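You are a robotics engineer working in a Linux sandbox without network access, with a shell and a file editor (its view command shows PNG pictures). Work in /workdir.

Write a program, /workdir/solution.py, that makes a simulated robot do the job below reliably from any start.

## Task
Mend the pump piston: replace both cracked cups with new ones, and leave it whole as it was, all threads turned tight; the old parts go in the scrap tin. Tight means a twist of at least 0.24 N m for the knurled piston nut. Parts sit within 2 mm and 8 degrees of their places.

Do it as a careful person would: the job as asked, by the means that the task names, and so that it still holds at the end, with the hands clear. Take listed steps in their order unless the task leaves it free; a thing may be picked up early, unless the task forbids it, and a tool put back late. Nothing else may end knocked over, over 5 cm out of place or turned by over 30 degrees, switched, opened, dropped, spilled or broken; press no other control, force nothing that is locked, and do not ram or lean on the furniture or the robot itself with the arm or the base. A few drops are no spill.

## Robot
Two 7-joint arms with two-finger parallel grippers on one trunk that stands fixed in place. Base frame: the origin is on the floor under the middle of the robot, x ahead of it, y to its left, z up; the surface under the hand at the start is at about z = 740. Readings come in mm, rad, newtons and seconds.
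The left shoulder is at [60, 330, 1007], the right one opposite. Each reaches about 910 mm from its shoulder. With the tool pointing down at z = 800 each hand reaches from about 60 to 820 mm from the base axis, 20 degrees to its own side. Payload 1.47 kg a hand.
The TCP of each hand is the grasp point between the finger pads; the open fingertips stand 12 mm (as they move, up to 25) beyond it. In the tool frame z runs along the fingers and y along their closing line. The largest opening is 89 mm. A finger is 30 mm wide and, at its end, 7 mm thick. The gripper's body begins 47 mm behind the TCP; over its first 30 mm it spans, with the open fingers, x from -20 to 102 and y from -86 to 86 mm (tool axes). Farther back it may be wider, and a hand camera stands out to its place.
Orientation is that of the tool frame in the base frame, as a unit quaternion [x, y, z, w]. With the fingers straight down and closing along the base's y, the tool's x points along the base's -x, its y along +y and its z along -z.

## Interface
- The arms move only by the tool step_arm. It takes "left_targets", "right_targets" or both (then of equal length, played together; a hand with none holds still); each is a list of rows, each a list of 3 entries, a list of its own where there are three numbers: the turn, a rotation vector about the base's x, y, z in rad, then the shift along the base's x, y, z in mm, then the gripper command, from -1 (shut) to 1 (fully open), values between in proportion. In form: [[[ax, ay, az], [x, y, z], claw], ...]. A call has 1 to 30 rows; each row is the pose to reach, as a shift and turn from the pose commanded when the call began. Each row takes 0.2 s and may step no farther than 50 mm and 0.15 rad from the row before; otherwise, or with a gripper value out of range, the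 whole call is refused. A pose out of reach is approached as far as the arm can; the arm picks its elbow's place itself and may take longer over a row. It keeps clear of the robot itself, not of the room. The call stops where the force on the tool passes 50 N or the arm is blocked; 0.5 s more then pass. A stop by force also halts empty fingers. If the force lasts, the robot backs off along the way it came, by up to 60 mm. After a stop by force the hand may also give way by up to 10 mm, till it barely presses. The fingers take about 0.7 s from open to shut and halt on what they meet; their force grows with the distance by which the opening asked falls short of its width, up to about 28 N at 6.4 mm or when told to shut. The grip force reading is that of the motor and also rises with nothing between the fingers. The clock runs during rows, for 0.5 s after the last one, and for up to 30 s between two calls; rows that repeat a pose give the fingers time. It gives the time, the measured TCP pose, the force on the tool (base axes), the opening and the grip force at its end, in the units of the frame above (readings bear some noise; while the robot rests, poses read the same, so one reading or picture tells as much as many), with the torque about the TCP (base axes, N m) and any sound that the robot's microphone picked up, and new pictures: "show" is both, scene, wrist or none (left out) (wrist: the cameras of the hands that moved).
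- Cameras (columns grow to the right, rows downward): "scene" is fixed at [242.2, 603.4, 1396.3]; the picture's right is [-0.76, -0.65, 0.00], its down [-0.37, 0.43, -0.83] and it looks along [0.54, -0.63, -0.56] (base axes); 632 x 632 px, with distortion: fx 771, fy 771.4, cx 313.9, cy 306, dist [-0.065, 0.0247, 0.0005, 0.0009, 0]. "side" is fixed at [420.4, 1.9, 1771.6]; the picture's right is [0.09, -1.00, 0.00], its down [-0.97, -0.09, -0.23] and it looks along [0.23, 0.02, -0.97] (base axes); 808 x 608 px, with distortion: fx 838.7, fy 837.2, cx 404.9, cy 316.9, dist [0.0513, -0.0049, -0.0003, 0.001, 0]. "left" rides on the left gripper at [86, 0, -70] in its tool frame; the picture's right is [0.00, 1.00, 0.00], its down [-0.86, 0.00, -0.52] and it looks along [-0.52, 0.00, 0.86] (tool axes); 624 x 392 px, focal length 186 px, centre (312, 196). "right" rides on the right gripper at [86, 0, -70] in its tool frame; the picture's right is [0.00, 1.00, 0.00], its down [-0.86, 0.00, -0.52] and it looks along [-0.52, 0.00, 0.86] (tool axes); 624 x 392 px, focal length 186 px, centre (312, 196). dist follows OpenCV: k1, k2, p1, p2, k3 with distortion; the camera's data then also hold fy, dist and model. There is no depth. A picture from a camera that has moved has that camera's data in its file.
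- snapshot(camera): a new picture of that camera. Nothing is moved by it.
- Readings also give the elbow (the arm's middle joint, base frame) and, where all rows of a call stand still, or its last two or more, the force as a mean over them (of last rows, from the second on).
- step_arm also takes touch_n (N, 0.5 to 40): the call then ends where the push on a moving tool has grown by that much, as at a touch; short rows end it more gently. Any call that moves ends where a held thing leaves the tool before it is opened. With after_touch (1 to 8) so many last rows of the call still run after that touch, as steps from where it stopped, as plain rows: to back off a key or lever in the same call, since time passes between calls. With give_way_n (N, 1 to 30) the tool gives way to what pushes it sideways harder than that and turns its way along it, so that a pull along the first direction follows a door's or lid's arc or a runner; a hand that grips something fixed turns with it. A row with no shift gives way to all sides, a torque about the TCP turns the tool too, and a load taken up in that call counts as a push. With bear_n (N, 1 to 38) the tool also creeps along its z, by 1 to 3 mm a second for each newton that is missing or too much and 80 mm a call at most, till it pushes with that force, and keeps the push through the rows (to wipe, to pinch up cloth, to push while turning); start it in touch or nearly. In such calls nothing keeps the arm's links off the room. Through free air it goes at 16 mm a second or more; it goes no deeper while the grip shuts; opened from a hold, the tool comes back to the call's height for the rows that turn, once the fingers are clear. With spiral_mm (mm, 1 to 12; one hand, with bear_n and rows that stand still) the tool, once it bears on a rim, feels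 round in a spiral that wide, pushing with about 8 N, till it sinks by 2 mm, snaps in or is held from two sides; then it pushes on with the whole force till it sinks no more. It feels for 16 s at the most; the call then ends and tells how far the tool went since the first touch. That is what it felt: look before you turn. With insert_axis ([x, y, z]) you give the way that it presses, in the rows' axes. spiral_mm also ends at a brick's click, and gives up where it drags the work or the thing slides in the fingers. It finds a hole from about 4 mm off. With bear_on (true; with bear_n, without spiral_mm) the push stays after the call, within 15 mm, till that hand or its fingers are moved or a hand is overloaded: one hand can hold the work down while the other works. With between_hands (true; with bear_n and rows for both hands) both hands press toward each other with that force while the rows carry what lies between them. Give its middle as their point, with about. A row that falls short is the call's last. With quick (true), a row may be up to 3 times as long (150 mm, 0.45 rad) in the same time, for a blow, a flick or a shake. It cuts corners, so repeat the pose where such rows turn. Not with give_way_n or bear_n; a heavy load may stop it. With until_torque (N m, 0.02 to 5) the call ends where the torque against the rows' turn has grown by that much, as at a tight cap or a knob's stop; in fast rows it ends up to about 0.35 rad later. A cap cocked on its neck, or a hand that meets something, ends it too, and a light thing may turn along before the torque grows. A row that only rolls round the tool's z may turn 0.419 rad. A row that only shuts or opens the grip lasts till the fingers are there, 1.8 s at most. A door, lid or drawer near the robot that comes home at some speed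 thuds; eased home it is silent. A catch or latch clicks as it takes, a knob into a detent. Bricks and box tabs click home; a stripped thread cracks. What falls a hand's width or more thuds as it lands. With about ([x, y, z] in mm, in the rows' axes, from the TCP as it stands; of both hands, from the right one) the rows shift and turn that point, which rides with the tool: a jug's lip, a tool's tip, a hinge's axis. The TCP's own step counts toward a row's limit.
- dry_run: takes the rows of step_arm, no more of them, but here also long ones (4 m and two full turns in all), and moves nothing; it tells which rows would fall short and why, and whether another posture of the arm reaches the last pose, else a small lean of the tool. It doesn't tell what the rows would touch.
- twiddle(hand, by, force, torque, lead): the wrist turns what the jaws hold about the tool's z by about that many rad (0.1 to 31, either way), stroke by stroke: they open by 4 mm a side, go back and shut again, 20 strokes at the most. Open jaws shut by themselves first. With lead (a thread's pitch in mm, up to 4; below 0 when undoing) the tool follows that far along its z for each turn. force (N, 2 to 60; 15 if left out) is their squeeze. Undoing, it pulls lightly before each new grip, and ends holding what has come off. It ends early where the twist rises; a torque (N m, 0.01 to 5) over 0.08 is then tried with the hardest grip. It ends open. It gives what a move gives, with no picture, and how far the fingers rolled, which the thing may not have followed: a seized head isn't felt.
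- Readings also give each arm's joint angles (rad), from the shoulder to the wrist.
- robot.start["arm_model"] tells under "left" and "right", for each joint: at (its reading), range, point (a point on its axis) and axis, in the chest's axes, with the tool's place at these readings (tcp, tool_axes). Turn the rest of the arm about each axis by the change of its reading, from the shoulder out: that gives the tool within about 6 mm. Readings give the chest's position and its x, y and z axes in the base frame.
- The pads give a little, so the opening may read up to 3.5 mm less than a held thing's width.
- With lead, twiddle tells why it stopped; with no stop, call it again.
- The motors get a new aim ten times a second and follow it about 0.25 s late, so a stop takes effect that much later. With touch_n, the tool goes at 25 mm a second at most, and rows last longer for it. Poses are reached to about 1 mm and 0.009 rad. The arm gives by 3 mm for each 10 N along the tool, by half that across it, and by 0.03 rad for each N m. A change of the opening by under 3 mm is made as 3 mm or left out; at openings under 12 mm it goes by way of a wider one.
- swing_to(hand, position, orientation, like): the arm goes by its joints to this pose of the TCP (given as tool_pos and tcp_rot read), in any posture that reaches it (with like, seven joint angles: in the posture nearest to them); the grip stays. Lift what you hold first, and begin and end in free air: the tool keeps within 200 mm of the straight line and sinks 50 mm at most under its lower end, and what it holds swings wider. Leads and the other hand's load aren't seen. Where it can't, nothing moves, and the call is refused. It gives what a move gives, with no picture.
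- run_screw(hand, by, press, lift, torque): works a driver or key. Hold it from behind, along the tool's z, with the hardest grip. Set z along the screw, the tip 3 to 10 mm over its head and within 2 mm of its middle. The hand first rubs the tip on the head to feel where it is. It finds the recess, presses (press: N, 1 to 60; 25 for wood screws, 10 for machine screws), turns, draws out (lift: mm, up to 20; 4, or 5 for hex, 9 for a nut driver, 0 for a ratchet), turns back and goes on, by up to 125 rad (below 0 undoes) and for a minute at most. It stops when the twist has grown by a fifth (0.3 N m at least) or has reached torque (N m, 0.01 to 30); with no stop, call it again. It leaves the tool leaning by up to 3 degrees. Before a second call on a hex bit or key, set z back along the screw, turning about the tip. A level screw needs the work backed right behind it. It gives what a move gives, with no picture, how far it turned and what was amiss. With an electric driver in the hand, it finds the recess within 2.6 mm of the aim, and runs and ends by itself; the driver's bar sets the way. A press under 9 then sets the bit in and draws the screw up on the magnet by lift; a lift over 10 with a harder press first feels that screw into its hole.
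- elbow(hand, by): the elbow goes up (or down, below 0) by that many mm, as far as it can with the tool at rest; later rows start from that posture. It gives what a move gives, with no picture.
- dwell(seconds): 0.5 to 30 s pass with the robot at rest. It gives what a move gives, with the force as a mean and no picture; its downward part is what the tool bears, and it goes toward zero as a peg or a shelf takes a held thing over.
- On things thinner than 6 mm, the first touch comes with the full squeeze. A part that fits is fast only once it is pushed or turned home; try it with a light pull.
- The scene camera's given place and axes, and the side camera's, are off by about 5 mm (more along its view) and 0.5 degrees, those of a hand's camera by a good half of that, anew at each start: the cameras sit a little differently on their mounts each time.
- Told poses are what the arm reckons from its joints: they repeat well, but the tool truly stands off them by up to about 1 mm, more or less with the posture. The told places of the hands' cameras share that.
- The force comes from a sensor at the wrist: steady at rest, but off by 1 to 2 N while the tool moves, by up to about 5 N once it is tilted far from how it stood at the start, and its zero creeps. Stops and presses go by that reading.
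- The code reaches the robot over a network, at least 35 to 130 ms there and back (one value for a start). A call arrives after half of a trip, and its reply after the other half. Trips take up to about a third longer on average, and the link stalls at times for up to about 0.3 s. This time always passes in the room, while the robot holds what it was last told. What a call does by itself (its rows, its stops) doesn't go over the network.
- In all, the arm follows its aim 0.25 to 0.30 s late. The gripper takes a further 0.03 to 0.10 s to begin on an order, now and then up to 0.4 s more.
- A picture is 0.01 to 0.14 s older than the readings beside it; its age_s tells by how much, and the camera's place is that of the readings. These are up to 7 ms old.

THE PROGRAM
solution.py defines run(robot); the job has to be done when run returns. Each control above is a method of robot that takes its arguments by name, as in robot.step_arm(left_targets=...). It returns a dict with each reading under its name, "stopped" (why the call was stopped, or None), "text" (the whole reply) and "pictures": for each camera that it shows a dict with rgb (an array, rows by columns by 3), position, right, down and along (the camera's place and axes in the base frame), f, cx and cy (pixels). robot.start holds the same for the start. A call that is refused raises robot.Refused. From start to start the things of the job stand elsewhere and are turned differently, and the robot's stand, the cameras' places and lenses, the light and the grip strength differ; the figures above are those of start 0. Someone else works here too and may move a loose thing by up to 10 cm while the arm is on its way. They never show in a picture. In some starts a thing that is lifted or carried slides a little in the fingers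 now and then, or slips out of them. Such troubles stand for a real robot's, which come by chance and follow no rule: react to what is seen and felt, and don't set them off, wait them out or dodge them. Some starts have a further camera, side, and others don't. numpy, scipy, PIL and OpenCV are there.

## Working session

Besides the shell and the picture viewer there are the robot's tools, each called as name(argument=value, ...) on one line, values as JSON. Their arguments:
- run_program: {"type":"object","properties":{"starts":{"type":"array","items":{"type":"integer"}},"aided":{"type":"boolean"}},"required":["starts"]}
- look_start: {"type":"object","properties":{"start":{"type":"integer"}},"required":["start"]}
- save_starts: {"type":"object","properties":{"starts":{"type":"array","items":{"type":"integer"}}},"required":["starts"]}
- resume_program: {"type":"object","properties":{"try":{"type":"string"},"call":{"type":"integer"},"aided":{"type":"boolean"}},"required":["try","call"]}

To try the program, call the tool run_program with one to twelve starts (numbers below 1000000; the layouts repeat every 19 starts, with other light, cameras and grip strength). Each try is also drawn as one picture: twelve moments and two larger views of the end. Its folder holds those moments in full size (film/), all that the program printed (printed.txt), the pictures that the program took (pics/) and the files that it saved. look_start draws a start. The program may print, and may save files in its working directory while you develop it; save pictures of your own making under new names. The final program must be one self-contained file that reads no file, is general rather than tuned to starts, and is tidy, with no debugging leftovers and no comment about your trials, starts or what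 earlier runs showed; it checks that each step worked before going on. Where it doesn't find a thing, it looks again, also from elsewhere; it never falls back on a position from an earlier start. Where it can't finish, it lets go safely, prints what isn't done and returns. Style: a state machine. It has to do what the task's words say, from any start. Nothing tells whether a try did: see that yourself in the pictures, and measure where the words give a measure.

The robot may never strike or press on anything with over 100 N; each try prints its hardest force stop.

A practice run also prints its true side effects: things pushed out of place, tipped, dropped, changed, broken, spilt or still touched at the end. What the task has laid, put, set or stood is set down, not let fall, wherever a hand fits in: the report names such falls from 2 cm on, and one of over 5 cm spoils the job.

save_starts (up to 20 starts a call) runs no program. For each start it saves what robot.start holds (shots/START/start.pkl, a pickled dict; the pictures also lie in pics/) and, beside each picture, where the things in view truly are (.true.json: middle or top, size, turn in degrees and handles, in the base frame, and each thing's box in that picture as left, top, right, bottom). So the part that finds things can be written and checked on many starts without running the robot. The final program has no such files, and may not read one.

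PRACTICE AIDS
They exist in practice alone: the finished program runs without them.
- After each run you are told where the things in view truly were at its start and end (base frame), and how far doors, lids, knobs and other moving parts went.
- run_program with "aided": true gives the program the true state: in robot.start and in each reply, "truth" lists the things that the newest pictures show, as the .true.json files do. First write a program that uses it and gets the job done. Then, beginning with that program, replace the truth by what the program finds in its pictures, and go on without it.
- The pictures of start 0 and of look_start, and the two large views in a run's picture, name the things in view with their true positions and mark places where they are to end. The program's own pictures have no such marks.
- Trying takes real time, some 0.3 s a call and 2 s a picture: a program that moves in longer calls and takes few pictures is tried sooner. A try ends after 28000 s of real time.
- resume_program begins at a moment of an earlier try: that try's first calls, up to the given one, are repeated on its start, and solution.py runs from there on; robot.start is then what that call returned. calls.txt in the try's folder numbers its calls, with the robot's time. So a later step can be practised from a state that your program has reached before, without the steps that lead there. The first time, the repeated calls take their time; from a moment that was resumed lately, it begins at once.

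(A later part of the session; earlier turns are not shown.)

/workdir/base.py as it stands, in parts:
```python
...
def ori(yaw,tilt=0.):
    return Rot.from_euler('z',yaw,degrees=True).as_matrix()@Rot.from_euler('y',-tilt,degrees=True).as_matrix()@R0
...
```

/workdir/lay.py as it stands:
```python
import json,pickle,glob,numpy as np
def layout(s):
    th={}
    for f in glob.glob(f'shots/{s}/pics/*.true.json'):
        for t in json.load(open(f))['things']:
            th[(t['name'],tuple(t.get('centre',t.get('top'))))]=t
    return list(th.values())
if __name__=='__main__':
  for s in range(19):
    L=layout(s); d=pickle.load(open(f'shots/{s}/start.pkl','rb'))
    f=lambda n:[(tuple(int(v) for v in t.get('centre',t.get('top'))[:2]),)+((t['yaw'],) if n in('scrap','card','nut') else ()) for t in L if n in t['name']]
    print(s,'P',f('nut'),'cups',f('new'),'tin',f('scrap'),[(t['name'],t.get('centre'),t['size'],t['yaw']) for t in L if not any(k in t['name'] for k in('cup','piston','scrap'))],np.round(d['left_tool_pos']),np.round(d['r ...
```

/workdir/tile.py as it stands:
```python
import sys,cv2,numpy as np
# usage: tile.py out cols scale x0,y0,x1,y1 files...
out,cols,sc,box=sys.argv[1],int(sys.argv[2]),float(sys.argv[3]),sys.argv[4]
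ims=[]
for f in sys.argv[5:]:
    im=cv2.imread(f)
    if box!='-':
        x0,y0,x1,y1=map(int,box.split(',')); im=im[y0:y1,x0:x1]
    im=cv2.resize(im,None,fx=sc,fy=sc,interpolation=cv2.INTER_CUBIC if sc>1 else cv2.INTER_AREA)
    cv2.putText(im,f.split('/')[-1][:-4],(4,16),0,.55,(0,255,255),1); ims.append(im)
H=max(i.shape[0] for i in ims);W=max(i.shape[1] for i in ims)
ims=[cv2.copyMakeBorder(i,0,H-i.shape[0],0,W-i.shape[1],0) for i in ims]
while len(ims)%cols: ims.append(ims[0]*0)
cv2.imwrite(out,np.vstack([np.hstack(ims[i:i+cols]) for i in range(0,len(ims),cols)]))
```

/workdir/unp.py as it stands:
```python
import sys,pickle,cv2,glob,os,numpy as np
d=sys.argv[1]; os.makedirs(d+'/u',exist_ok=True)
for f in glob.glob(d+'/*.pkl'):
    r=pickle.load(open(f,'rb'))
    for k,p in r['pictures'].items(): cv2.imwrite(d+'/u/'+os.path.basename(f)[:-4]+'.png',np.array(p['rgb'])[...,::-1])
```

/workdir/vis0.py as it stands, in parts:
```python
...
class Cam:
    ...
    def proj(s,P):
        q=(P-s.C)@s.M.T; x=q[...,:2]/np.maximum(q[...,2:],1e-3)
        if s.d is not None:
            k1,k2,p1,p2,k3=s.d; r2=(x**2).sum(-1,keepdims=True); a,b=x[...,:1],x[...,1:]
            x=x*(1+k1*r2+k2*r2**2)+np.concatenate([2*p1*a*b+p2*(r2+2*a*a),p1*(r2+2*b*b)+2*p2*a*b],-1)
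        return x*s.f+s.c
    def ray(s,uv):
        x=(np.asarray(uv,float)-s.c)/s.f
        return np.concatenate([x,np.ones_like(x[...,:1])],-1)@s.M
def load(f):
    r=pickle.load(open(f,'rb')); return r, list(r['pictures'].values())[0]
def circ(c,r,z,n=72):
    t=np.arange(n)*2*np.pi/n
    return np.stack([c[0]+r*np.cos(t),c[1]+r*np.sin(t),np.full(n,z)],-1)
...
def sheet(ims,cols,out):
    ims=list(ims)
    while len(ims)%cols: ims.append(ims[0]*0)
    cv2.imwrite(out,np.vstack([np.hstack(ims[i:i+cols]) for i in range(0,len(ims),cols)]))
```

View /tmp/a.png

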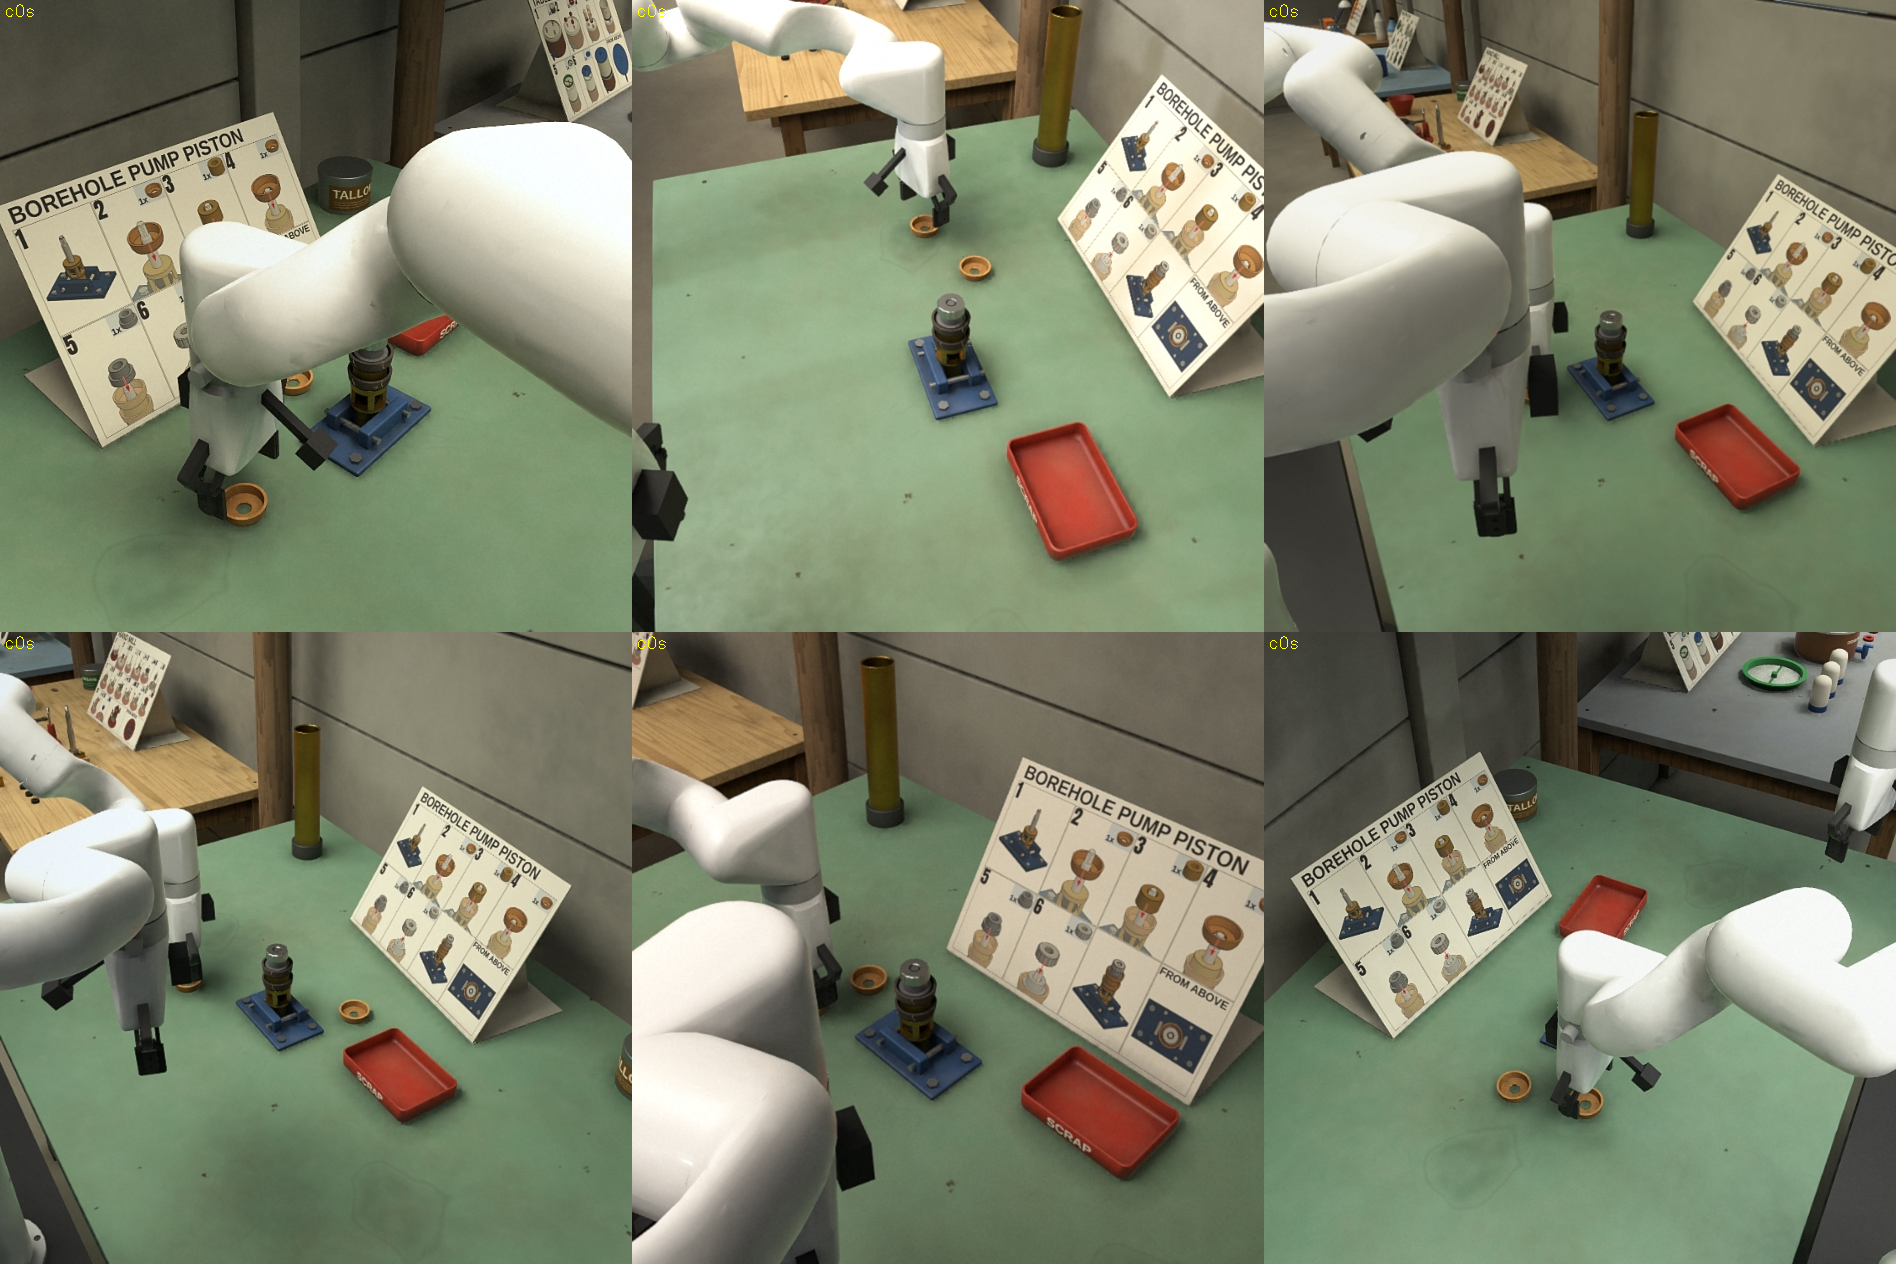

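```bash
cd /workdir; cat > h1.py <<'E'
from vis0 import *
from base import ori,tip
import itertools
def box(x,y,z):
    V=np.array(list(itertools.product(x,y,z)),float); E=[]
    for i in range(8):
        for j in range(i):
            if (V[i]!=V[j]).sum()==1: E.append((V[i],V[j]))
    return E
B=box((-20,20),(-38,38),(-47,-60))+box((-38,38),(-38,38),(-110,-190))+box((72,102),(-16,16),(-58,-95))+box((-62,-38),(-25,25),(-95,-150))+box((-15,15),(44,52),(12,-15))+box((-15,15),(-44,-52),(12,-15))+box((-15,15),(-86,86),(-30,-31))
ims=[]
for s,h,pose in [(0,'left',None),(1,'left',None),(12,'left',None),(5,'right',([300,-330,1000],-20)),(2,'right',([300,-330,1000],-20)),(8,'left',None)]:
    r,p=load(f'runs/007_start{s}/c0s.pkl'); cam=Cam(p); l=r['last']
    if pose: T=np.array(pose[0]); R=ori(pose[1])
    else: T=np.array(l[h+'_tool_pos']); R=Rot.from_quat(l[h+'_tcp_rot']).as_matrix()
    u=np.round(cam.proj(T+R@[0,0,-90])).astype(int); d=(T-cam.C)@cam.M[2]; half=int(150*cam.f[0]/d); sc=620/(2*half)
    im=cv2.copyMakeBorder(cam.rgb,300,300,300,300,0)[u[1]-half+300:u[1]+half+300,u[0]-half+300:u[0]+half+300]
    im=cv2.resize(np.clip(255*(im/255.)**.7,0,255).astype(np.uint8),(620,620),interpolation=cv2.INTER_CUBIC)[...,::-1].copy()
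    for a,b in B:
        q=(cam.proj(np.array([T+R@a,T+R@b]))-u+half+.5)*sc
        cv2.line(im,tuple(q[0].astype(int)),tuple(q[1].astype(int)),(0,0,255),1)
    ims.append(im)
sheet(ims,3,'/tmp/a.png')
ims=[]
for s in (0,5,14):
  for n,c in (('f_left_89',(228,245)),('f_left_89',(396,245)),('f_right_40',(270,235)),('f_right_40',(350,235))):
    r,p=load(f'runs/007_start{s}/{n}.pkl'); im=p['rgb'][c[1]-35:c[1]+45,c[0]-30:c[0]+30]
    ims.append(cv2.resize(np.clip(255*(im/255.)**.55,0,255).astype(np.uint8),None,fx=6,fy=6,interpolation=cv2.INTER_CUBIC)[...,::-1])
    print(s,n,p['f'],p['cx'],p['cy'],r['last'][n.split('_')[1]+'_finger_gap'])
sheet(ims,4,'/tmp/b.png')
E
python h1.py
```

```text
0 f_left_89 185.9 312.0 196.0 88.8
0 f_left_89 185.9 312.0 196.0 88.8
0 f_right_40 185.9 312.0 196.0 40.5
0 f_right_40 185.9 312.0 196.0 40.5
5 f_left_89 185.9 312.0 196.0 88.8
5 f_left_89 185.9 312.0 196.0 88.8
5 f_right_40 185.9 312.0 196.0 40.0
5 f_right_40 185.9 312.0 196.0 40.0
14 f_left_89 185.9 312.0 196.0 88.8
14 f_left_89 185.9 312.0 196.0 88.8
14 f_right_40 185.9 312.0 196.0 40.3
14 f_right_40 185.9 312.0 196.0 40.3
```

View /tmp/a.png

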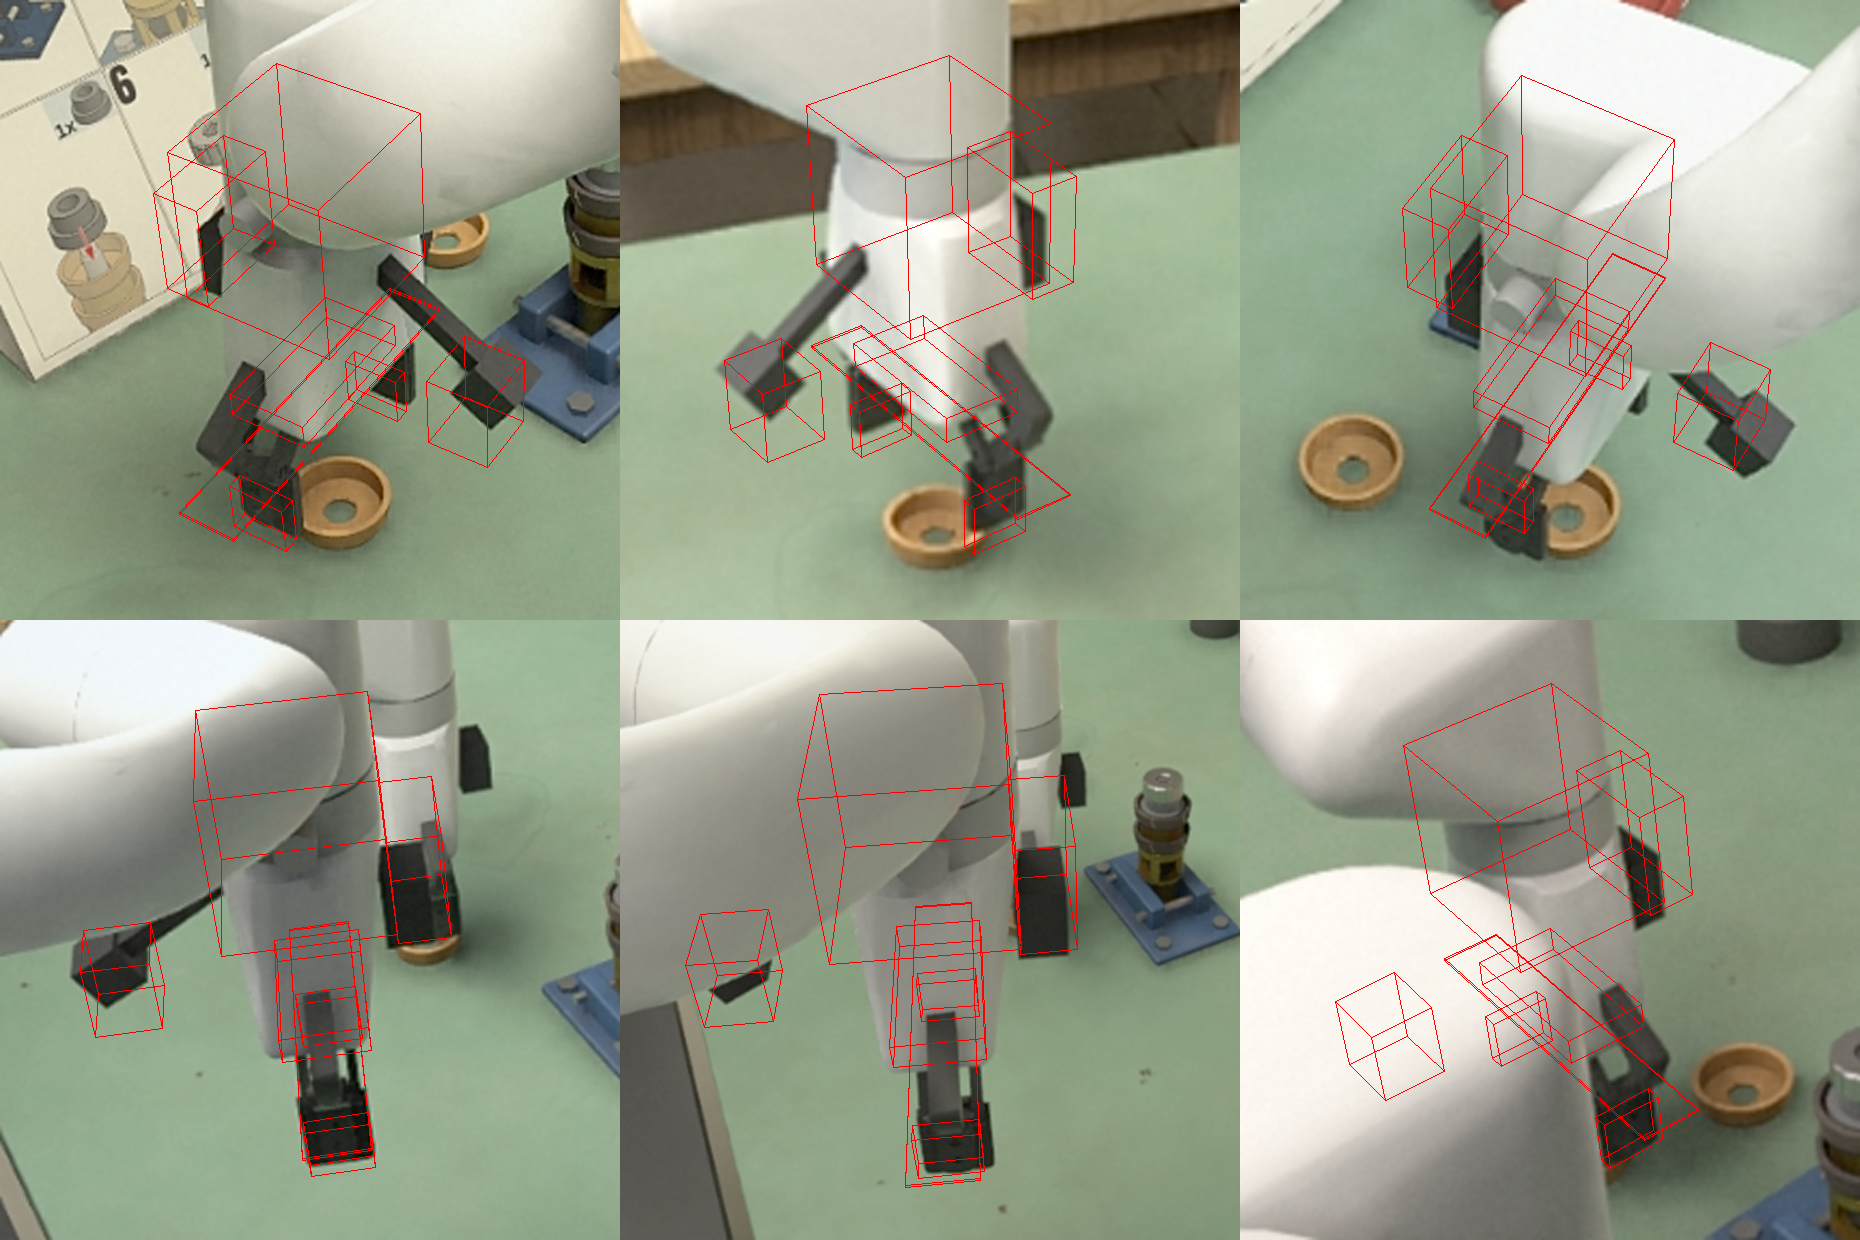

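View /tmp/b.png

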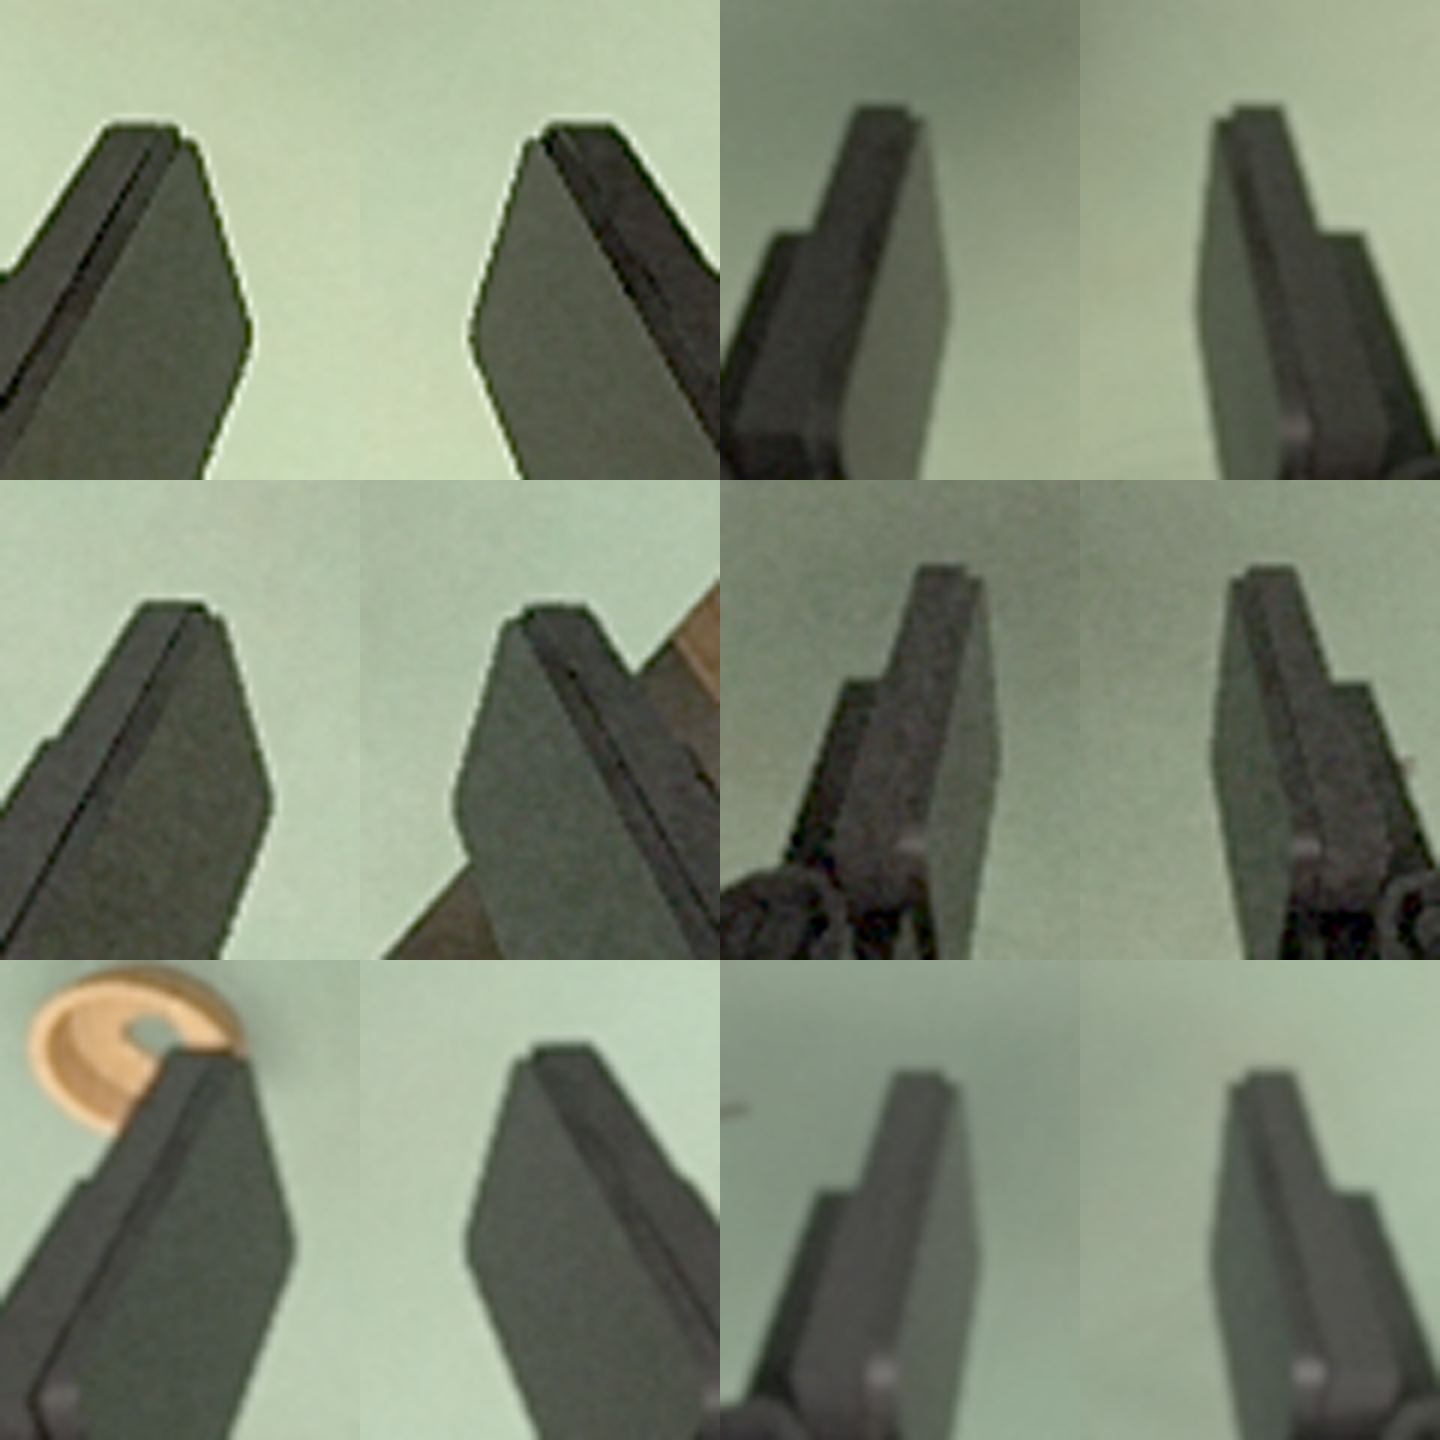

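```bash
cd /workdir; cat > g2.py <<'E'
from vis0 import *
from lay import layout
import scipy.ndimage as ni
out={}
for s in (0,1,2,5,8,12,14,18):
    P=[t for t in layout(s) if 'nut' in t['name']][0]['centre'][:2]
    obs=[]
    for n in range(7):
        r,p=load(f'runs/007_start{s}/p{n}.pkl'); cam=Cam(p)
        g=cam.rgb.astype(float).mean(2); g=np.log(g+10)
        c=np.zeros(2)
        for span,st in ((9,.4),(.6,.05)):
            D=np.stack(np.meshgrid(np.arange(-span,span,st)+c[0],np.arange(-span,span,st)+c[1],[0]),-1).reshape(-1,1,3)
            v=[ni.map_coordinates(g,cam.proj(circ(P,rr,883.7,36)+D).transpose(2,0,1)[::-1],order=1).mean(1) for rr in (3.8,5.7,7.6)]
            sc=v[0]+v[2]-2*v[1]; k=sc.argmax(); c=D[k,0,:2]
        obs.append((p,np.array([*P,883.7]),cam.proj(np.array([*(P+c),883.7]))))
    def res(x): return np.concatenate([Cam(p,x[:6]).proj(Q+[x[6],x[7],x[8]])-u for p,Q,u in obs]+[x[:3]/3*.2,x[3:6]/.005*.2,x[6:]/np.array([1,1,.5])*.2])
    f=least_squares(res,np.zeros(9),loss='soft_l1',f_scale=.3)
    h='left' if P[1]>0 else 'right'
    print(s,h,np.round(f.x[:3],2),np.round(f.x[3:6]*1000,1),np.round(f.x[6:],2),'rms',np.round(np.abs(f.fun[:14]).mean(),2),np.round(np.abs(f.fun[:14]).max(),2))
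    out[s]=(h,f.x,P)
pickle.dump(out,open('cal.pkl','wb'))
E
python g2.py
```

```text
0 left [-0.39  1.02  3.43] [ 1.  -1.4 -1.1] [-0.57  0.37  0.06] rms 0.17 0.45
1 right [ 0.23 -1.53  0.12] [0.2 0.4 0.2] [-0.1   0.32  0.04] rms 0.22 0.78
2 right [ 1.38 -2.05  4.42] [1.4 1.6 1.4] [-0.13  0.01  0.11] rms 0.14 0.53
5 right [-0.83  1.51 -6.09] [-1.2  6.2  2.8] [-0.06  0.66 -0.1 ] rms 0.11 0.56
8 right [-0.13 -0.22 -2.99] [-0.5 -0.4 -0.1] [-0.14  0.63 -0.05] rms 0.2 0.42
12 right [-0.93  0.74 -0.33] [-0.5  1.4  0.4] [-0.82  0.14 -0.02] rms 0.11 0.34
14 left [-1.76  3.5  -2.59] [0.5 2.2 0.8] [-0.69  0.01 -0.08] rms 0.27 0.73
18 left [ 3.51 -1.97 -1.98] [-1.4  1.5  1.6] [-0.41  0.14 -0.01] rms 0.14 0.46
```

```bash
cd /workdir; cat > g3.py <<'E'
from vis0 import *
import scipy.ndimage as ni
cal=pickle.load(open('cal.pkl','rb'))
def edges(m):
    xn,zt,yo,yp,xf,zp,xb,yb=m
    P=[];O=[];K=[]
    for s in(1,-1):
        for k,(a,b,o,n) in enumerate((((xn,47.5,zt),(xn,50.5,zt),(1,0,1),6),((xn,yo,10),(xn,yo,-3),(0,1,0),10),((11,yp,zp),(-11,yp,zp),(0,-1,0),14),((xf,yp,7),(xf,yp,-14),(0,-1,0),14))):
            a=np.array(a)*[1,s,1];b=np.array(b)*[1,s,1]
            for t in np.linspace(0,1,n): P.append(a+(b-a)*t); O.append(((b-a)/np.linalg.norm(b-a),np.array(o)*[1,s,1])); K.append(k+(4 if s<0 else 0))
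    O=np.array(O); return np.array(P),O[:,0],O[:,1],np.array(K)
def toolcam(r,p,h,fix):
    cam=Cam(p,fix); l=r['last']; T=np.array(l[h+'_tool_pos']); R=Rot.from_quat(l[h+'_tcp_rot']).as_matrix()
    cam.C=R.T@(cam.C-T); cam.M=cam.M@R; return cam
m=[15,12,51.4,44.4,-14.5,11,0,0]
def measure(cam,m):
    P,T,O,K=edges(m); u=cam.proj(P); t=cam.proj(P+T*.1)-u; n=t[:,::-1]*[1,-1]; n/=np.linalg.norm(n,axis=1,keepdims=True)
    n*=np.sign(((cam.proj(P+O*.1)-u)*n).sum(1))[:,None]
    g=ni.gaussian_filter(cam.rgb.astype(float).mean(2),.6); d=np.arange(-4,4.01,.05)
    q=u[:,None]+n[:,None]*d[:,None]
    v=ni.map_coordinates(g,(q+n[:,None]*.5).transpose(2,0,1)[::-1],order=3)-ni.map_coordinates(g,(q-n[:,None]*.5).transpose(2,0,1)[::-1],order=3)
    e=d[v.argmax(1)]; return u+n*e[:,None],n,e,K
obs=[]
for s,(h,x,_) in cal.items():
    r,p=load(f'runs/007_start{s}/f_{h}_89.pkl'); cam=toolcam(r,p,h,x[:6])
    q,n,e,K=measure(cam,m); print(s,np.round([np.median(e[K==k]) for k in range(8)],2), np.round(toolcam(r,p,h,np.zeros(6)).C,2),np.round(toolcam(r,p,h,np.zeros(6)).M[2],4))
    obs.append((cam,q,n,r,p,h,x))
f=least_squares(lambda mm:np.concatenate([((c.proj(edges(mm)[0])-q)*n).sum(1) for c,q,n,*_ in obs]+[(mm-m)*.3]),np.array(m,float),loss='soft_l1',f_scale=.3); m=f.x; print(np.round(m,2))
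for c,q,n,r,p,h,x in obs:
    for pr in (1e-5,.003):
        f=least_squares(lambda y:np.concatenate([((toolcam(r,p,h,y).proj(edges(m)[0])-q)*n).sum(1),y[:3]/3*.5,y[3:]/pr*.5]),np.zeros(6),loss='soft_l1',f_scale=.3)
        c2=toolcam(r,p,h,f.x); er=[]
        for z in (10,60,160):
            ry=c2.ray(c.proj(np.array([0,0,z]))); er.append(np.round((c2.C+ry*(z-c2.C[2])/ry[2])[:2],2))
        print(np.round(f.x[:3],2),np.round(f.x[3:]*1e3,1),'|',np.round(x[:3],2),np.round(x[3:6]*1e3,1),*er)
E
python g3.py
```

```text
0 [-3.23  2.47 -2.9  -1.08 -2.8   1.3  -1.55 -0.08] [ 86.37   0.15 -69.84] [-0.5185  0.0032  0.8551]
1 [-1.75 -0.4   0.5   0.67 -1.58  0.85 -0.48 -0.7 ] [ 86.65  -0.26 -70.14] [-0.5197 -0.0024  0.8543]
2 [-2.73  0.1  -0.45  0.3  -2.2   0.5  -0.5  -0.  ] [ 86.1   -0.17 -70.53] [-5.175e-01  2.000e-04  8.557e-01]
5 [-2.2   1.2  -1.53 -0.7  -2.25  0.3  -0.35  0.27] [ 86.09   0.51 -70.44] [-0.5163 -0.0012  0.8564]
8 [-1.48  0.8  -0.65 -0.8  -2.15 -1.55  1.45  1.95] [ 86.46   0.54 -70.43] [-5.160e-01  7.000e-04  8.566e-01]
12 [-2.25 -1.3   0.85  1.   -2.55  0.1  -0.45  0.1 ] [ 86.08  -0.32 -70.17] [-0.5168 -0.0011  0.8561]
14 [-1.68  1.37 -1.3  -1.1  -2.13  0.22 -0.25  0.1 ] [ 86.41   0.11 -69.77] [-0.5163  0.0013  0.8564]
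18 [-2.15  0.5  -0.6  -0.4  -2.05 -0.53  0.25  0.67] [ 86.69   0.38 -69.76] [-0.5179 -0.0015  0.8554]
[ 14.4   10.77  52.03  45.1  -16.09  11.74   0.     0.  ]
[-0.63  1.07  5.59] [0. 0. 0.] | [-0.39  1.02  3.43] [ 1.  -1.4 -1.1] [ 0.97 -0.36] [ 0.22 -0.45] [-0.23 -0.63]
[-0.64  1.04  5.6 ] [0.3 0.1 0.6] | [-0.39  1.02  3.43] [ 1.  -1.4 -1.1] [ 0.97 -0.37] [ 0.2  -0.47] [-0.28 -0.69]
[ 0.57 -1.28 -0.39] [-0.  0.  0.] | [ 0.23 -1.53  0.12] [0.2 0.4 0.2] [-0.53  0.38] [-0.29  0.4 ] [-0.11  0.45]
[ 0.47 -1.22 -0.41] [-0.6  0.   2. ] | [ 0.23 -1.53  0.12] [0.2 0.4 0.2] [-0.53  0.35] [-0.25  0.32] [-0.01  0.26]
[ 1.34 -2.    4.37] [-0.  0.  0.] | [ 1.38 -2.05  4.42] [1.4 1.6 1.4] [0.15 0.09] [0.2  0.19] [0.33 0.41]
[ 1.17 -2.    4.36] [-0.1  0.3  3.9] | [ 1.38 -2.05  4.42] [1.4 1.6 1.4] [0.15 0.03] [0.2  0.02] [0.34 0.01]
[-1.85  1.37 -5.34] [0. 0. 0.] | [-0.83  1.51 -6.09] [-1.2  6.2  2.8] [ 0.24 -0.38] [-0.05 -0.04] [-0.34  0.64]
[-1.68  1.36 -5.35] [0.1 2.8 3.9] | [-0.83  1.51 -6.09] [-1.2  6.2  2.8] [ 0.23 -0.41] [-0.06 -0.29] [-0.36 -0.05]
[-0.87 -0.35 -4.28] [ 0. -0. -0.] | [-0.13 -0.22 -2.99] [-0.5 -0.4 -0.1] [-0.43 -0.78] [-0.02 -0.8 ] [ 0.23 -0.84]
[-0.68 -0.4  -4.28] [ 0.5  0.1 -3.8] | [-0.13 -0.22 -2.99] [-0.5 -0.4 -0.1] [-0.45 -0.73] [-0.05 -0.65] [ 0.16 -0.49]
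[-0.74  0.38 -1.4 ] [ 0. -0. -0.] | [-0.93  0.74 -0.33] [-0.5  1.4  0.4] [-0.01  0.35] [0.28 0.41] [0.45 0.55]
[-0.6   0.37 -1.39] [ 0.1  0.6 -1.2] | [-0.93  0.74 -0.33] [-0.5  1.4  0.4] [-0.01  0.37] [0.28 0.44] [0.44 0.59]
[-2.39  3.8  -2.  ] [-0.  0. -0.] | [-1.76  3.5  -2.59] [0.5 2.2 0.8] [-0.13 -0.4 ] [-0.25 -0.28] [-0.31 -0.05]
[-2.29  3.85 -2.03] [-0.6  0.7 -0.3] | [-1.76  3.5  -2.59] [0.5 2.2 0.8] [-0.13 -0.39] [-0.22 -0.29] [-0.22 -0.1 ]
[ 3.13 -2.17 -2.38] [-0.  0.  0.] | [ 3.51 -1.97 -1.98] [-1.4  1.5  1.6] [-0.12 -0.27] [-0.04 -0.16] [-0.07  0.07]
[ 2.89 -2.11 -2.41] [-0.6 -1.2  1.7] | [ 3.51 -1.97 -1.98] [-1.4  1.5  1.6] [-0.12 -0.31] [-0.01 -0.19] [0.02 0.05]
```

```bash
cd /workdir; cat > g4.py <<'E'
from vis0 import *
def tc(l,p,h):
    cam=Cam(p); T=np.array(l[h+'_tool_pos']); R=Rot.from_quat(l[h+'_tcp_rot']).as_matrix()
    return np.round(R.T@(cam.C-T),2),np.round((cam.M@R)[2],4),np.round((cam.M@R)[0],4)
for s in range(6):
    d=pickle.load(open(f'shots/{s}/start.pkl','rb'))
    for h in('left','right'): print(s,h,*tc(d,d['pictures'][h],h))
print({k:v for k,v in d['pictures'][h].items() if k!='rgb'},d['right_tcp_rot'])
for n in ['f_right_89','f_right_40','survey']+[f'p{i}' for i in range(8)]:
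    r,p=load(f'runs/007_start8/{n}.pkl'); print(n,*tc(r['last'],p,'right'))
E
python g4.py
```

```text
0 left [ 86.1   0.5 -69.8] [-0.5164  0.002   0.8563] [ 0.0012  1.     -0.0016]
0 right [ 85.94  -0.23 -70.53] [-0.5171  0.0017  0.8559] [ 0.0012  1.     -0.0013]
1 left [ 8.61e+01 -3.00e-02 -6.97e+01] [-0.518  -0.0015  0.8554] [-0.0013  1.      0.001 ]
1 right [ 86.36  -0.3  -70.07] [-0.5183 -0.002   0.8552] [-0.0018  1.      0.0012]
2 left [ 86.     0.32 -69.7 ] [-0.5173  0.0009  0.8558] [-0.      1.     -0.0011]
2 right [ 8.616e+01 -6.000e-02 -7.057e+01] [-5.168e-01 -7.000e-04  8.561e-01] [-1.1e-03  1.0e+00  1.0e-04]
3 left [ 86.2  -0.2 -69.8] [-0.5165  0.001   0.8563] [ 5.e-04  1.e+00 -9.e-04]
3 right [ 86.3    0.17 -70.4 ] [-5.173e-01  3.000e-04  8.558e-01] [1.3e-03 1.0e+00 5.0e-04]
4 left [ 86.4   -0.27 -69.5 ] [-0.5164 -0.0011  0.8563] [-1.0e-04  1.0e+00  1.2e-03]
4 right [ 86.36   0.1  -70.37] [-5.152e-01 -5.000e-04  8.571e-01] [0.e+00 1.e+00 6.e-04]
5 left [ 86.64   0.17 -69.83] [-5.177e-01  1.000e-04  8.556e-01] [-5.e-04  1.e+00 -5.e-04]
5 right [ 86.1    0.17 -70.7 ] [-0.5166 -0.0013  0.8562] [-9.e-04  1.e+00  1.e-03]
{'position': array([ 249.6, -201.8, 1185.6]), 'right': array([-1.1e-03,  1.0e+00, -9.0e-04]), 'down': array([0.8562, 0.0015, 0.5166]), 'along': array([ 5.166e-01, -3.000e-04, -8.562e-01]), 'f': 185.9, 'cx': 312.0, 'cy': 196.0, 'age_s': 0.073} [-0.001, 1.0, 0.0, 0.0]
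f_right_89 [ 86.46   0.54 -70.43] [-5.160e-01  7.000e-04  8.566e-01] [ 0.e+00  1.e+00 -8.e-04]
f_right_40 [ 85.91   0.2  -70.23] [-5.166e-01  8.000e-04  8.562e-01] [-1.e-04  1.e+00 -1.e-03]
survey [ 86.3    0.34 -70.4 ] [-5.163e-01  1.000e-04  8.564e-01] [-1.1e-03  1.0e+00 -8.0e-04]
p0 [ 8.641e+01  4.000e-02 -7.012e+01] [-5.167e-01  7.000e-04  8.561e-01] [-7.0e-04  1.0e+00 -1.3e-03]
p1 [ 86.    -0.13 -70.32] [-5.17e-01  7.00e-04  8.56e-01] [-3.e-04  1.e+00 -1.e-03]
p2 [ 86.6    0.1  -70.64] [-0.516  -0.0011  0.8566] [4.0e-04 1.0e+00 1.5e-03]
p3 [ 86.36  -0.2  -70.18] [-5.175e-01 -4.000e-04  8.557e-01] [-0.e+00  1.e+00  4.e-04]
p4 [ 85.98  -0.26 -70.51] [-0.5176  0.0018  0.8556] [ 0.0011  1.     -0.0015]
p5 [ 86.45  -0.1  -70.19] [-0.518  -0.0015  0.8554] [-0.0011  1.      0.0011]
p6 [ 85.99   0.25 -70.44] [-5.163e-01 -1.000e-04  8.564e-01] [2.e-04 1.e+00 2.e-04]
p7 [ 85.99   0.25 -70.34] [-5.165e-01  2.000e-04  8.563e-01] [-2.e-04  1.e+00 -4.e-04]
```

```bash
cd /workdir; python - <<'E'
s=open('g3.py').read()
s=s.replace("""    cam=Cam(p,fix); l=r['last']; T=np.array(l[h+'_tool_pos']); R=Rot.from_quat(l[h+'_tcp_rot']).as_matrix()
    cam.C=R.T@(cam.C-T); cam.M=cam.M@R; return cam""","""    return Cam(dict(p,position=[86.2,0,-70.2],right=[0,1,0],down=[-.8561,0,-.5168],along=[-.5168,0,.8561]),fix)""")
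open('g3.py','w').write(s)
E
python g3.py
```

```text
0 [-3.33  1.67 -2.2  -0.33 -3.45  2.02 -2.6  -0.85] [ 86.2   0.  -70.2] [-0.5168  0.      0.8561]
1 [-1.78  0.25 -0.23 -0.05 -1.55 -0.25  0.65  0.37] [ 86.2   0.  -70.2] [-0.5168  0.      0.8561]
2 [-1.78  0.8  -0.4  -0.4  -1.73  0.22  0.25  0.42] [ 86.2   0.  -70.2] [-0.5168  0.      0.8561]
5 [-1.85  0.8  -0.9  -0.3  -2.    0.85 -0.68 -0.23] [ 86.2   0.  -70.2] [-0.5168  0.      0.8561]
8 [-1.68 -0.5   0.42  0.3  -2.45 -1.    0.62  1.25] [ 86.2   0.  -70.2] [-0.5168  0.      0.8561]
12 [-2.2  -0.5   0.1   0.3  -2.35 -0.45  0.22  0.65] [ 86.2   0.  -70.2] [-0.5168  0.      0.8561]
14 [-2.38  0.8  -1.3  -0.65 -3.13  0.2  -1.    0.02] [ 86.2   0.  -70.2] [-0.5168  0.      0.8561]
18 [-3.25 -0.35 -0.53  0.37 -2.85 -0.53 -0.4   0.42] [ 86.2   0.  -70.2] [-0.5168  0.      0.8561]
[ 14.9   10.13  51.53  45.11 -16.27  11.88   0.     0.  ]
[-0.13  1.02  5.91] [ 0. -0. -0.] | [-0.39  1.02  3.43] [ 1.  -1.4 -1.1] [1.17 0.13] [0.3  0.04] [-0.24 -0.13]
[-0.17  0.98  5.92] [ 0.4 -0.7 -1.2] | [-0.39  1.02  3.43] [ 1.  -1.4 -1.1] [1.17 0.13] [0.28 0.11] [-0.29  0.06]
[-0.   -1.24 -0.5 ] [-0.  0.  0.] | [ 0.23 -1.53  0.12] [0.2 0.4 0.2] [-0.65 -0.19] [-0.36 -0.17] [-0.14 -0.12]
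[-0.07 -1.22 -0.51] [-0.2  0.4  2.4] | [ 0.23 -1.53  0.12] [0.2 0.4 0.2] [-0.65 -0.23] [-0.34 -0.28] [-0.11 -0.39]
[ 1.06 -1.55  4.29] [0. 0. 0.] | [ 1.38 -2.05  4.42] [1.4 1.6 1.4] [-0.54 -0.2 ] [-0.35 -0.09] [-0.13  0.12]
[ 1.01 -1.56  4.29] [0.1 0.1 1.3] | [ 1.38 -2.05  4.42] [1.4 1.6 1.4] [-0.54 -0.22] [-0.36 -0.14] [-0.16 -0.  ]
[-1.53  1.62 -5.27] [0. 0. 0.] | [-0.83  1.51 -6.09] [-1.2  6.2  2.8] [-0.07 -0.06] [-0.34  0.28] [-0.61  0.96]
[-1.21  1.59 -5.28] [0.3 3.7 3.1] | [-0.83  1.51 -6.09] [-1.2  6.2  2.8] [-0.09 -0.07] [-0.36  0.03] [-0.65  0.23]
[-0.27 -0.43 -4.38] [ 0. -0. -0.] | [-0.13 -0.22 -2.99] [-0.5 -0.4 -0.1] [-0.35 -0.17] [ 0.08 -0.19] [ 0.35 -0.24]
[-0.07 -0.5  -4.38] [ 0.5 -0.1 -4.5] | [-0.13 -0.22 -2.99] [-0.5 -0.4 -0.1] [-0.35 -0.12] [ 0.06 -0.02] [0.28 0.18]
[-1.16  0.55 -1.12] [ 0.  0. -0.] | [-0.93  0.74 -0.33] [-0.5  1.4  0.4] [-0.14 -0.07] [ 0.09 -0.  ] [0.22 0.14]
[-0.98  0.52 -1.11] [ 0.2  1.3 -0.4] | [-0.93  0.74 -0.33] [-0.5  1.4  0.4] [-0.14 -0.05] [ 0.08 -0.03] [0.18 0.03]
[-2.18  3.41 -1.56] [-0. -0. -0.] | [-1.76  3.5  -2.59] [0.5 2.2 0.8] [ 0.54 -0.2 ] [ 0.21 -0.08] [-0.    0.16]
[-2.04  3.45 -1.57] [-0.5  0.5 -1.8] | [-1.76  3.5  -2.59] [0.5 2.2 0.8] [ 0.57 -0.17] [ 0.25 -0.02] [0.09 0.27]
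[ 3.4  -2.57 -2.12] [-0.  0.  0.] | [ 3.51 -1.97 -1.98] [-1.4  1.5  1.6] [0.57 0.02] [0.47 0.12] [0.31 0.34]
[ 3.08 -2.56 -2.14] [-0.2 -1.   3.9] | [ 3.51 -1.97 -1.98] [-1.4  1.5  1.6] [ 0.57 -0.05] [ 0.48 -0.01] [0.35 0.09]
```

```bash
cd /workdir; ls runs/006_start2/*.pkl | xargs -n1 basename | tr '\n' ' '; python unp.py runs/006_start2; python - <<'E'
import cv2,numpy as np,glob
fs=sorted(glob.glob('runs/006_start2/u/*.png'))
import os
sel=[f for f in fs if any(os.path.basename(f).startswith(k) for k in('put_','held_','pre_','hover_','over_'))][:30]
ims=[]
for f in sel:
    im=cv2.imread(f)[130:310,222:402]; im=cv2.resize(np.clip(255*(im/255.)**.75,0,255).astype(np.uint8),None,fx=1.75,fy=1.75,interpolation=cv2.INTER_CUBIC)
    cv2.putText(im,os.path.basename(f)[:-4],(4,16),0,.55,(0,255,255),1); ims.append(im)
while len(ims)%6: ims.append(ims[0]*0)
cv2.imwrite('/tmp/a.png',np.vstack([np.hstack(ims[i:i+6]) for i in range(0,len(ims),6)]))
E
python tile.py /tmp/b.png 5 2 222,130,402,310 runs/007_start{0,5,14}/u/{c0,cg54,cg50.5,cg47,cg43.5}.png
```

```text
done_cracked1.pkl done_follower0.pkl done_new cup0.pkl done_spacer0.pkl end.pkl grip_cracked0.pkl grip_cracked1.pkl grip_follower0.pkl grip_spacer0.pkl held_cracked0.pkl held_cracked1.pkl held_follower0.pkl held_spacer0.pkl hover_cracked1.pkl hover_follower0.pkl hover_new cup0.pkl hover_nut0.pkl hover_spacer0.pkl ins_cracked1.pkl ins_follower0.pkl ins_new cup0.pkl ins_spacer0.pkl m0.pkl m1.pkl m2.pkl m3.pkl m4.pkl m5.pkl m6.pkl n0.pkl n1.pkl n2.pkl n3.pkl n4.pkl n5.pkl n6.pkl n7.pkl n8.pkl nut_on.pkl nut_on2.pkl over_cracked0.pkl over_cracked1.pkl over_follower0.pkl over_spacer0.pkl pick_cracked1.pkl pick_follower0.pkl pick_new cup0.pkl pick_nut0.pkl pick_spacer0.pkl pre_cracked1.pkl pre_follower0.pkl pre_new cup0.pkl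 pre_nut0.pkl pre_spacer0.pkl put_cracked0.pkl put_cracked1.pkl put_follower0.pkl put_nut0.pkl put_spacer0.pkl s.pkl 
```

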